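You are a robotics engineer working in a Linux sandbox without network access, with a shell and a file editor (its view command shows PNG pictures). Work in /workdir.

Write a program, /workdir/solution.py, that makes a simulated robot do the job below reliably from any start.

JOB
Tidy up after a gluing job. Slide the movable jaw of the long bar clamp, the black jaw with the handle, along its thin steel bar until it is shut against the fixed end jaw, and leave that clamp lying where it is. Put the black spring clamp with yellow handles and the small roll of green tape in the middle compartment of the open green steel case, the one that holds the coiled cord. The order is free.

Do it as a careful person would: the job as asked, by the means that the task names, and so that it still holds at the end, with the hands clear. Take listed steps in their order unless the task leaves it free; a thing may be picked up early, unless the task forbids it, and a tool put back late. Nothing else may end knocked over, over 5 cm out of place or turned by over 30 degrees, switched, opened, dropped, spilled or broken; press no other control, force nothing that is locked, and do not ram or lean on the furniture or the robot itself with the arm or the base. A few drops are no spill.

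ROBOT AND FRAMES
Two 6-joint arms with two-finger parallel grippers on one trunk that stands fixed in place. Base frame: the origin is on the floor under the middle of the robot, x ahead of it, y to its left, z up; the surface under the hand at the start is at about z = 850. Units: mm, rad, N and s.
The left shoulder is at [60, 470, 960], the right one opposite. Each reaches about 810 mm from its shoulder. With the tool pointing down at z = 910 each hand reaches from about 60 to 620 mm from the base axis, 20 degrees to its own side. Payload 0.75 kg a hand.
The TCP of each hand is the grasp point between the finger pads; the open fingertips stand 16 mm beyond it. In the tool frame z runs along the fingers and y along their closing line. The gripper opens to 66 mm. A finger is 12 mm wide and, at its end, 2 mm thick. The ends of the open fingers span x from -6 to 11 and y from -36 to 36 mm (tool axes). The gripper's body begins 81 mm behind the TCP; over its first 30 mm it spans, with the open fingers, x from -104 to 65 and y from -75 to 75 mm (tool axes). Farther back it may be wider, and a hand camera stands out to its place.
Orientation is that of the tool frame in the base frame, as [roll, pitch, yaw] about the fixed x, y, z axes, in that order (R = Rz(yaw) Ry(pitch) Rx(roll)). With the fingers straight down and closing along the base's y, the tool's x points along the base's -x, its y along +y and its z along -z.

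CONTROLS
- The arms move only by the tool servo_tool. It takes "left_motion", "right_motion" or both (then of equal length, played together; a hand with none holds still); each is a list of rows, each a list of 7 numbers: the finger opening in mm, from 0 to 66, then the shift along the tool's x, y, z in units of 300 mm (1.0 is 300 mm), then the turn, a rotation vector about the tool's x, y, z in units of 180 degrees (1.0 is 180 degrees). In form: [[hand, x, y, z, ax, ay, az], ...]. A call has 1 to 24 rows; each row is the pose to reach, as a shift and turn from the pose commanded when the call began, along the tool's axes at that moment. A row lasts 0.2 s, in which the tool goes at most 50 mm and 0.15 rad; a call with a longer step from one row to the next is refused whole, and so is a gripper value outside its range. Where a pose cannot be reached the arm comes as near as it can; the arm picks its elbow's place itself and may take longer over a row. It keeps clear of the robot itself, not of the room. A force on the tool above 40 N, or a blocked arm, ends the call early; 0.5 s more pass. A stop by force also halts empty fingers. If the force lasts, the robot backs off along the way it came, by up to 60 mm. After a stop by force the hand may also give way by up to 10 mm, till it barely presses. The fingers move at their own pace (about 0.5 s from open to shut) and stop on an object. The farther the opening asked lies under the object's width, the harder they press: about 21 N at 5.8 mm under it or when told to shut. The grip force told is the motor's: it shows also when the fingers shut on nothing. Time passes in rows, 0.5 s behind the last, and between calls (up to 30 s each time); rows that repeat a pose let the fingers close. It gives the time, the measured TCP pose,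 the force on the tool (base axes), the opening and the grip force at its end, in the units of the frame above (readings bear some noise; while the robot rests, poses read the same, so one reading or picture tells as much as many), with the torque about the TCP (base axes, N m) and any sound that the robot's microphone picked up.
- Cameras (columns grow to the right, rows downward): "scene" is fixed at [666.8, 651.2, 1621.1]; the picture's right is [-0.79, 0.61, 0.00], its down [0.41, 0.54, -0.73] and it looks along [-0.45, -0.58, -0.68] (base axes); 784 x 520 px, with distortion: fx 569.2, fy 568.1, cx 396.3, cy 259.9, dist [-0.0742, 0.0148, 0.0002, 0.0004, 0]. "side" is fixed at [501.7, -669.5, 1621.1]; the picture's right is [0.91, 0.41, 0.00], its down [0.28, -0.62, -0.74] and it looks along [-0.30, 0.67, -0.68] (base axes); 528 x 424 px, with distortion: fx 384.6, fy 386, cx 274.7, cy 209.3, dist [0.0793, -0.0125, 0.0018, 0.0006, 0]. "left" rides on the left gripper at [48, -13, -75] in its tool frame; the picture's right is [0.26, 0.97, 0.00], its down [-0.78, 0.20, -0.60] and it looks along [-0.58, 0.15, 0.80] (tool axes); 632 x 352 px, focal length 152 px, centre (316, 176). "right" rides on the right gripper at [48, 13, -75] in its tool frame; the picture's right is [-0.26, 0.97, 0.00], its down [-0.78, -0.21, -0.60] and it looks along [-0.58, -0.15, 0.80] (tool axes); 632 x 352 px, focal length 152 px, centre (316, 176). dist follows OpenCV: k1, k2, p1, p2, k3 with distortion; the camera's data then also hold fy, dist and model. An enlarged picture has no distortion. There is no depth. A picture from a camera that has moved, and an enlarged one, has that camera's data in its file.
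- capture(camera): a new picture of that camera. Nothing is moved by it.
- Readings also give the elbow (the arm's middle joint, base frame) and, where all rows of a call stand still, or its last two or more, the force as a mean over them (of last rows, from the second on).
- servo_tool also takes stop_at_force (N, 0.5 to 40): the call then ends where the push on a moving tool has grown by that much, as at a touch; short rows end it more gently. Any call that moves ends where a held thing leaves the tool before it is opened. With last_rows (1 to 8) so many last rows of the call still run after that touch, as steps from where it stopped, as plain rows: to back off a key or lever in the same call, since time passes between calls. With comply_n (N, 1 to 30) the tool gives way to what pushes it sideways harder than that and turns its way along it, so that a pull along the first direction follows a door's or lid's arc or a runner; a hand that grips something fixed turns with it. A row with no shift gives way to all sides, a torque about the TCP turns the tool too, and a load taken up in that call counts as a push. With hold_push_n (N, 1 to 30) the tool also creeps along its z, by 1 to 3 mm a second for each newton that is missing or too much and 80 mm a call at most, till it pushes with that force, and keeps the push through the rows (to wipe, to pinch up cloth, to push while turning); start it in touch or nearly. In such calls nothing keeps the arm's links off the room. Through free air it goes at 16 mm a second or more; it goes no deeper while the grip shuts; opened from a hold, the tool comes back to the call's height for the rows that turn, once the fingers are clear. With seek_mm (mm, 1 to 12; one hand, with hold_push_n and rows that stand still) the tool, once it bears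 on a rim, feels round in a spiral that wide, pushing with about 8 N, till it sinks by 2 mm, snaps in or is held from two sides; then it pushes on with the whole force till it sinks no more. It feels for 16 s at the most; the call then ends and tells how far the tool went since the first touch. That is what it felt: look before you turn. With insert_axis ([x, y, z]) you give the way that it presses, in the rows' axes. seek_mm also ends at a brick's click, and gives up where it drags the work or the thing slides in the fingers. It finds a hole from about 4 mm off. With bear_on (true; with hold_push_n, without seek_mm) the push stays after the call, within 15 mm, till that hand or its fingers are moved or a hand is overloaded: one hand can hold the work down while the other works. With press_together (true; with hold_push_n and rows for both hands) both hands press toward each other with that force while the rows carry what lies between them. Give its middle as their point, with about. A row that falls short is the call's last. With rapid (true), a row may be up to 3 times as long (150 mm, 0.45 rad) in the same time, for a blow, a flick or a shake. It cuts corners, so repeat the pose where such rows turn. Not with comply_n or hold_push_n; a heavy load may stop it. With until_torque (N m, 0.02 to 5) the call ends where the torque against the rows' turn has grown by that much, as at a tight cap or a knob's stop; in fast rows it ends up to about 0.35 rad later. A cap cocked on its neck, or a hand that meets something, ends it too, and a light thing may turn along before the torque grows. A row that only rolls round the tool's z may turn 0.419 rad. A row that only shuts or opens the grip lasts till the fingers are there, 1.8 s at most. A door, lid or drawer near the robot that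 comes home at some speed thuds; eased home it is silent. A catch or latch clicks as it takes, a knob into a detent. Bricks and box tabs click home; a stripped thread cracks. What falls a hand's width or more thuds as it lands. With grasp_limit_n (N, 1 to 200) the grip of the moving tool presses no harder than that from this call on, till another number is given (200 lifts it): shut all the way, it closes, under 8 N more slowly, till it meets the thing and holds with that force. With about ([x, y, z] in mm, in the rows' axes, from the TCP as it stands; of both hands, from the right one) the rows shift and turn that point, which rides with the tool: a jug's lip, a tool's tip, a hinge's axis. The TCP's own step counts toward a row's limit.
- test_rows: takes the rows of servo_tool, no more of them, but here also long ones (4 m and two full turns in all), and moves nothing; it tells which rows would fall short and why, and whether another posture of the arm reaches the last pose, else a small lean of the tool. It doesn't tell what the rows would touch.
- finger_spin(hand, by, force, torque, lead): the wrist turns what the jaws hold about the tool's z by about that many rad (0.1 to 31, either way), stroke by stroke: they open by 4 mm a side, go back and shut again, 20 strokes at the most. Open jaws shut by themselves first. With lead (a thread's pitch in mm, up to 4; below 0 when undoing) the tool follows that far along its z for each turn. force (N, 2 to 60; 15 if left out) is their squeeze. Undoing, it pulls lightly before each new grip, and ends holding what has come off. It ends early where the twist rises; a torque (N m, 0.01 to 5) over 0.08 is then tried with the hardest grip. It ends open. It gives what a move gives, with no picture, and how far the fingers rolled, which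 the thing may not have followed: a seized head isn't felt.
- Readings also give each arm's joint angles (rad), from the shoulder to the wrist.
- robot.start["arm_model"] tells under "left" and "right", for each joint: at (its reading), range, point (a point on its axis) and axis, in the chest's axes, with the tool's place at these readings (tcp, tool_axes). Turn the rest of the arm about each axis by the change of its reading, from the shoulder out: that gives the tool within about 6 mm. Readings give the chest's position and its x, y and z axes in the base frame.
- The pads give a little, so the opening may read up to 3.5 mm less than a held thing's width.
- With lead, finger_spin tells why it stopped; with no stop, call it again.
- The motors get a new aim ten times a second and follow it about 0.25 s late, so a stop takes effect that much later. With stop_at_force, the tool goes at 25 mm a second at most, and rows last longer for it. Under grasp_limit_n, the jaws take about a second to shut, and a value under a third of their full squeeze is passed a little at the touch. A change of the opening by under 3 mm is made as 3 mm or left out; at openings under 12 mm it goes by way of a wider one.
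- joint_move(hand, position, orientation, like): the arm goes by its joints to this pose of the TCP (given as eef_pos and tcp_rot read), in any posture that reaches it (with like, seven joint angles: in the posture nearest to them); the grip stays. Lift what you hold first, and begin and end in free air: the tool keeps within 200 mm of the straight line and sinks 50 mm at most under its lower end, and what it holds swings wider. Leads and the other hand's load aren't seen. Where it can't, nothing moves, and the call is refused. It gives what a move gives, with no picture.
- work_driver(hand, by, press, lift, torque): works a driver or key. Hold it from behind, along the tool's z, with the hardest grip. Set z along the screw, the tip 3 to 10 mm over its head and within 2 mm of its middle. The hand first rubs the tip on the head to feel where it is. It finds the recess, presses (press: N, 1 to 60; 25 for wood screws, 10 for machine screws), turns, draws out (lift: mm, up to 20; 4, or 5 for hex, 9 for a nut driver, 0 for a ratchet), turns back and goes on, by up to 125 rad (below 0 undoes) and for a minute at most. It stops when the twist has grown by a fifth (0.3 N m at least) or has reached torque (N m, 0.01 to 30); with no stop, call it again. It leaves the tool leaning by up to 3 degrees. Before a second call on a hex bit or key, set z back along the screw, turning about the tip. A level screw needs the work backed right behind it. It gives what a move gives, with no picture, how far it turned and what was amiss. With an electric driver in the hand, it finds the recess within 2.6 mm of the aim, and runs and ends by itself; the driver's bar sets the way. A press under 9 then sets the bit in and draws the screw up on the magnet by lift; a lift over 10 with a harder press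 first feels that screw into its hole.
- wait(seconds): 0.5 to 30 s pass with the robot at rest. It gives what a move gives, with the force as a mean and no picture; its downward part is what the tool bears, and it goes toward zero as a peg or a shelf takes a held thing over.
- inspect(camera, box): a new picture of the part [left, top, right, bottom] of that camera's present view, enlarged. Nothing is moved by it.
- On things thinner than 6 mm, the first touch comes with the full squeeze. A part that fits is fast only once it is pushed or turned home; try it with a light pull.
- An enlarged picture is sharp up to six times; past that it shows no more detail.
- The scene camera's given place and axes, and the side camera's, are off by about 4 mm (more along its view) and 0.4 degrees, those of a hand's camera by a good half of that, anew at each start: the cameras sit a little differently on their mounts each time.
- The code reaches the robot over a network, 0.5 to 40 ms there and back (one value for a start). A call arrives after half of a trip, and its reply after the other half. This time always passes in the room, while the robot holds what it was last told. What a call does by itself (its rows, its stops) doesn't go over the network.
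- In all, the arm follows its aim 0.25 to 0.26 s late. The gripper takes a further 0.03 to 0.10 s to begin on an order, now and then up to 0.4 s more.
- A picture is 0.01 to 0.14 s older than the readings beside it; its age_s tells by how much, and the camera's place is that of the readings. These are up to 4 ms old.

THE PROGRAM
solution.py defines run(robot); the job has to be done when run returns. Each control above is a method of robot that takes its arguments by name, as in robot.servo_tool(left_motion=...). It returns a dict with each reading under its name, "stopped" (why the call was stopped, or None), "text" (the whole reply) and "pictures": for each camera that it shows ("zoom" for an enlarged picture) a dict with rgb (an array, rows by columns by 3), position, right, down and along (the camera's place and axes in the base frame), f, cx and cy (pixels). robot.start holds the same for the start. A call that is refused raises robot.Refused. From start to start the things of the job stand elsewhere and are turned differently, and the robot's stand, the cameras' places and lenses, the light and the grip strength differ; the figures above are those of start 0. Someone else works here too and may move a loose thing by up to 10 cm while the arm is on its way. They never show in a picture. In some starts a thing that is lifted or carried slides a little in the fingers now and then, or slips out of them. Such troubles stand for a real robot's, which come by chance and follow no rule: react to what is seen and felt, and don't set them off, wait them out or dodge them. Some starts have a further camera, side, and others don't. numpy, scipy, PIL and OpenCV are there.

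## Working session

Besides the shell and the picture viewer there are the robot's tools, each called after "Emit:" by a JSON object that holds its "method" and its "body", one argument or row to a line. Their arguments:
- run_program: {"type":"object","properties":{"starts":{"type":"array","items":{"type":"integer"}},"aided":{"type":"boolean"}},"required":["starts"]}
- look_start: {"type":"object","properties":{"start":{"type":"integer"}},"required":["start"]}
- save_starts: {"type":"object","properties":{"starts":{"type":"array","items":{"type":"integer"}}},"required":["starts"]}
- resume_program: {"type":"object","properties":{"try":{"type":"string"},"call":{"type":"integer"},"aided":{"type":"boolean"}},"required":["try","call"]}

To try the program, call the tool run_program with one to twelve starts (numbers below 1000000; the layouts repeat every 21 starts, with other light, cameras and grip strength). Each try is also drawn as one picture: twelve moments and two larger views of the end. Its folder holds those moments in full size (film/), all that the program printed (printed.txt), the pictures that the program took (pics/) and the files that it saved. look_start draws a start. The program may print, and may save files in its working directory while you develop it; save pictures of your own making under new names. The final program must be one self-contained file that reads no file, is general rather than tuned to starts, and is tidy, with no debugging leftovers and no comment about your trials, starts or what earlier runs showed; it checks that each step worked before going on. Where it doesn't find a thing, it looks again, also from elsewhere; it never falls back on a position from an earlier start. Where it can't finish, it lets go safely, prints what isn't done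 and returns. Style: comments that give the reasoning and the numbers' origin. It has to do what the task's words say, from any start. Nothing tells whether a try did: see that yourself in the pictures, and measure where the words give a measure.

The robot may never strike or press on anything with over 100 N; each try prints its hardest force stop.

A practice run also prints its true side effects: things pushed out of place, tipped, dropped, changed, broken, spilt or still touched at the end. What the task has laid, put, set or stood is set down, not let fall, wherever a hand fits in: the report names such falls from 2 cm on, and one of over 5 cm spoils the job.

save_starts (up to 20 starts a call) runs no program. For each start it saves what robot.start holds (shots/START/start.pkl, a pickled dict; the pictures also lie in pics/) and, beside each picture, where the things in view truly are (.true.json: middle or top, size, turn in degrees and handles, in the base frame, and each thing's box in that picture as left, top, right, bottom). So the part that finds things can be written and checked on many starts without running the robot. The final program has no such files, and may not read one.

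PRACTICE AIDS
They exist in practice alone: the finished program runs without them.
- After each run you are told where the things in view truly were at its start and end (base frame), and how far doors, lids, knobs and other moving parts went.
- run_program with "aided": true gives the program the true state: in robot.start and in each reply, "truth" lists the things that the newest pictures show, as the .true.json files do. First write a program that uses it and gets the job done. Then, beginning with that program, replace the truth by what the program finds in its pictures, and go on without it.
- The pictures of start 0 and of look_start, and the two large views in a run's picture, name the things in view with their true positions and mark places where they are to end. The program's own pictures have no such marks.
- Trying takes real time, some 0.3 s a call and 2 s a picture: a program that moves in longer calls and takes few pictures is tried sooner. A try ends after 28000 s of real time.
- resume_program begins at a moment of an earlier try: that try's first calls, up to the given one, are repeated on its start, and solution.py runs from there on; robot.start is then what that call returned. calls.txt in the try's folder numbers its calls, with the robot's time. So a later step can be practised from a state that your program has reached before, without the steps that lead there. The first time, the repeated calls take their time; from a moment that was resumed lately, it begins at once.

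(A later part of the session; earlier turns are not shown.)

View /workdir/runs/022_start2022/film.png

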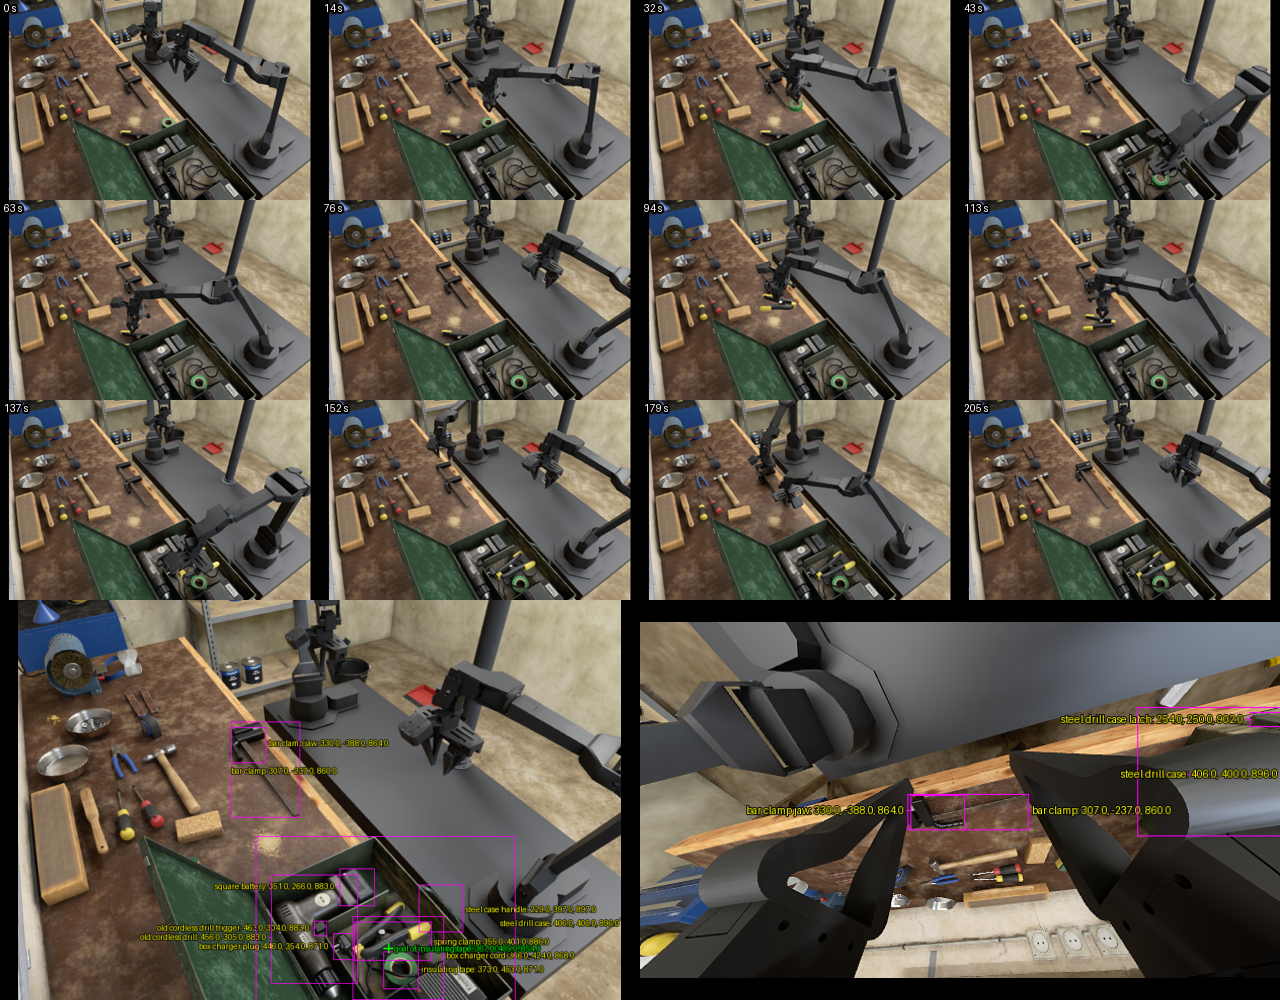

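```bash
cd /workdir && cut -c1-220 runs/022_start2022/calls.txt | head -150; ls runs/022_start2022/pics | head -100
```

```text
1 1.9 s servo_tool
2 3.4 s servo_tool
3 4.2 s servo_tool
4 4.2 s capture
5 6.8 s capture
6 9.1 s capture
7 10.0 s inspect
8 10.2 s inspect
9 14.0 s servo_tool
10 14.8 s servo_tool
11 14.8 s capture
12 16.7 s servo_tool
13 17.4 s servo_tool
14 17.4 s capture
15 20.4 s servo_tool
16 21.1 s servo_tool
17 22.1 s servo_tool
18 22.8 s servo_tool
19 22.8 s capture
20 24.2 s servo_tool
21 24.9 s servo_tool
22 25.0 s capture
23 26.2 s servo_tool
24 27.2 s servo_tool
25 28.1 s servo_tool
26 29.2 s servo_tool
27 30.9 s servo_tool
28 31.8 s servo_tool
29 35.1 s servo_tool
30 35.9 s servo_tool
31 35.9 s capture
32 36.8 s servo_tool
33 37.8 s servo_tool
34 38.7 s servo_tool
35 39.6 s servo_tool
36 40.6 s servo_tool
37 41.5 s servo_tool
38 42.6 s servo_tool
39 43.6 s servo_tool
40 44.5 s servo_tool
41 45.5 s servo_tool
42 46.3 s servo_tool
43 47.4 s servo_tool
44 48.5 s servo_tool
45 49.3 s servo_tool
46 52.2 s servo_tool
47 53.0 s servo_tool
48 53.0 s capture
49 57.6 s servo_tool
50 58.3 s servo_tool
51 59.2 s servo_tool
52 59.3 s capture
53 60.6 s servo_tool
54 61.3 s servo_tool
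55 62.0 s servo_tool
56 62.1 s capture
57 63.3 s servo_tool
58 64.4 s servo_tool
59 65.4 s servo_tool
60 66.5 s servo_tool
61 68.5 s servo_tool
62 69.7 s servo_tool
63 70.8 s servo_tool
64 73.1 s servo_tool
65 73.9 s servo_tool
66 73.9 s capture
67 76.2 s servo_tool
68 76.2 s capture
69 77.2 s capture
70 78.2 s inspect
71 83.5 s servo_tool
72 84.2 s servo_tool
73 84.3 s capture
74 85.6 s servo_tool
75 86.3 s servo_tool
76 86.3 s capture
77 87.5 s servo_tool
78 88.5 s servo_tool
79 89.4 s servo_tool
80 90.5 s servo_tool
81 92.1 s servo_tool
82 93.0 s servo_tool
83 94.5 s servo_tool
84 95.6 s servo_tool
85 96.3 s servo_tool
86 96.4 s capture
87 97.8 s servo_tool
88 98.7 s servo_tool
89 99.6 s servo_tool
90 100.6 s servo_tool
91 101.5 s servo_tool
92 102.2 s servo_tool
93 103.4 s servo_tool
94 104.5 s servo_tool
95 105.4 s servo_tool
96 106.2 s servo_tool
97 107.5 s servo_tool
98 113.0 s servo_tool
99 113.7 s servo_tool
100 113.7 s capture
101 115.0 s servo_tool
102 115.7 s servo_tool
103 116.5 s servo_tool
104 116.5 s capture
105 117.8 s servo_tool
106 118.8 s servo_tool
107 119.7 s servo_tool
108 120.8 s servo_tool
109 122.7 s servo_tool
110 123.8 s servo_tool
111 129.1 s servo_tool
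112 131.9 s servo_tool
113 131.9 s capture
114 132.9 s servo_tool
115 133.8 s servo_tool
116 134.7 s servo_tool
117 135.7 s servo_tool
118 136.6 s servo_tool
119 137.5 s servo_tool
120 138.3 s servo_tool
121 139.4 s servo_tool
122 140.4 s servo_tool
123 141.4 s servo_tool
124 142.3 s servo_tool
125 143.2 s servo_tool
126 144.2 s servo_tool
127 145.3 s servo_tool
128 146.0 s servo_tool
129 147.5 s servo_tool
130 147.5 s capture
131 147.5 s inspect
132 147.7 s inspect
133 149.9 s servo_tool
134 151.7 s servo_tool
135 152.4 s servo_tool
136 152.4 s capture
137 157.4 s servo_tool
138 157.4 s capture
139 158.4 s servo_tool
140 159.1 s servo_tool
141 159.8 s servo_tool
142 160.8 s servo_tool
143 161.7 s servo_tool
144 162.7 s servo_tool
145 163.6 s servo_tool
146 164.3 s servo_tool
147 165.4 s servo_tool
148 166.2 s servo_tool
149 166.9 s servo_tool
150 166.9 s capture
000_left.json
000_left.png
000_right.json
000_right.png
000_scene.json
000_scene.png
000_side.json
000_side.png
004_scene.json
004_scene.png
005_scene.json
005_scene.png
006_side.json
006_side.png
007_zoom.json
007_zoom.png
008_zoom.json
008_zoom.png
012_left.json
012_left.png
015_left.json
015_left.png
021_left.json
021_left.png
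024_left.json
024_left.png
035_left.json
035_left.png
055_left.json
055_left.png
060_left.json
060_left.png
064_left.json
064_left.png
077_left.json
077_left.png
079_scene.json
079_scene.png
080_side.json
080_side.png
081_zoom.json
081_zoom.png
085_left.json
085_left.png
088_left.json
088_left.png
100_left.json
100_left.png
117_left.json
117_left.png
121_left.json
121_left.png
132_left.json
132_left.png
151_left.json
151_left.png
152_zoom.json
152_zoom.png
153_zoom.json
153_zoom.png
158_right.json
158_right.png
160_left.json
160_left.png
173_right.json
173_right.png
177_right.json
177_right.png
208_right.json
208_right.png
```

```bash
cd /workdir && python3 -m py_compile solution.py && echo compiles; grep -nE "open\(|pickle|\.load|imread|imwrite|truth|DEBUG|debug|\btrial|start [0-9]|earlier run|practice" solution.py; grep -nE "^import|^from" solution.py; grep -n "print(" solution.py; sed -n 1,40p solution.py; cmp solution.py runs/022_start2036/solution.py && echo same_as_tried
```

```text
compiles
291:            change = max([change] + ring, key=lambda trial: len(agreeing(trial, *first)))
298:            def misfit(trial):
299:                sight, eye = rays @ turn(trial[:3]).T, start[0] + trial[3:]
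302:                return np.r_[miss[:, :2].ravel() / 3, trial[:3] / angle_doubt, trial[3:] / place_doubt]
420:                    trial = place._replace(**{name: getattr(place, name) + sign * step * scale})
421:                    value = score(trial)
423:                        place, best = trial, value
471:    def fit(trial):
472:        away = np.linalg.norm(trial.to_base(corners) - guess.to_base(corners), axis=1).mean()
473:        return evidence(view, thing.parts, trial, thing.colours[0]) - 0.01 * pixels * away
498:    place = climb(lambda trial: evidence(view, clamp_parts(trial.gap), trial, "black"), place,
503:    place = climb(lambda trial: evidence(view, clamp_parts(trial.gap), trial, "black"),
506:    def sharpness(trial):
507:        return edge_contrast(view, clamp_edges(trial.gap), trial)
509:    trials = [Place(*place.to_base([aside, fixed, 0])[:2], yaw, place.gap + movable - fixed)
511:    place = climb(sharpness, max(trials, key=sharpness), {"x": 1, "y": 1, "yaw": 0.005, "gap": 1})
519:                key=lambda trial: evidence(view, clamp_parts(trial.gap), trial, "black"))
533:        guess = climb(lambda trial: evidence(view, slider, trial, "black"), guess,
599:    place = max((climb(lambda trial: edge_contrast(view, CASE_EDGES, trial), g, steps) for g in guesses), key=merit)
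15:import contextlib
16:import functools
17:import itertools
18:from collections import namedtuple
20:import cv2
21:import numpy as np
22:from scipy.optimize import least_squares
23:from scipy.spatial import ConvexHull
24:from scipy.spatial.transform import Rotation
1177:            print(f"{verdict}: {trouble}.")
"""Tidy up after a gluing job: stow the tape and the spring clamp, shut the bar clamp.

Seeing.  The scene camera's picture, laid flat on the bench, is the map in which everything is
measured.  A hand lies several degrees and millimetres off its readings, so a picture from a hand
is matched to the mottled bench top in that map.  That gives a fix: where the hand truly is.
Things are found by fitting their solid shapes to the colours in a picture.

Doing.  The hand nearer to the case takes the tape by its wall and the spring clamp across its
pivot and sets them down in the case.  What lies too far out for an upright hand is first fetched
nearer.  The bar clamp slides on the bench more easily than its jaw does on the bar, so one hand
holds the bar while the other pushes the jaw shut.

Units are mm, rad and N, in the base frame unless said otherwise.
"""
import contextlib
import functools
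import itertools
from collections import namedtuple

import cv2
import numpy as np
from scipy.optimize import least_squares
from scipy.spatial import ConvexHull
from scipy.spatial.transform import Rotation

BENCH = 850.0                            # height of the bench top
WORKSPACE = (150, 860, -760, 760)        # x and y limits of what the two arms can reach on it
UP = np.array([0.0, 0.0, 1.0])


class Trouble(Exception):
    """A step could not be carried out."""


# ---------------------------------------------------------------------------------- geometry

def turn(rotvec):
    return Rotation.from_rotvec(rotvec).as_matrix()


same_as_tried
```

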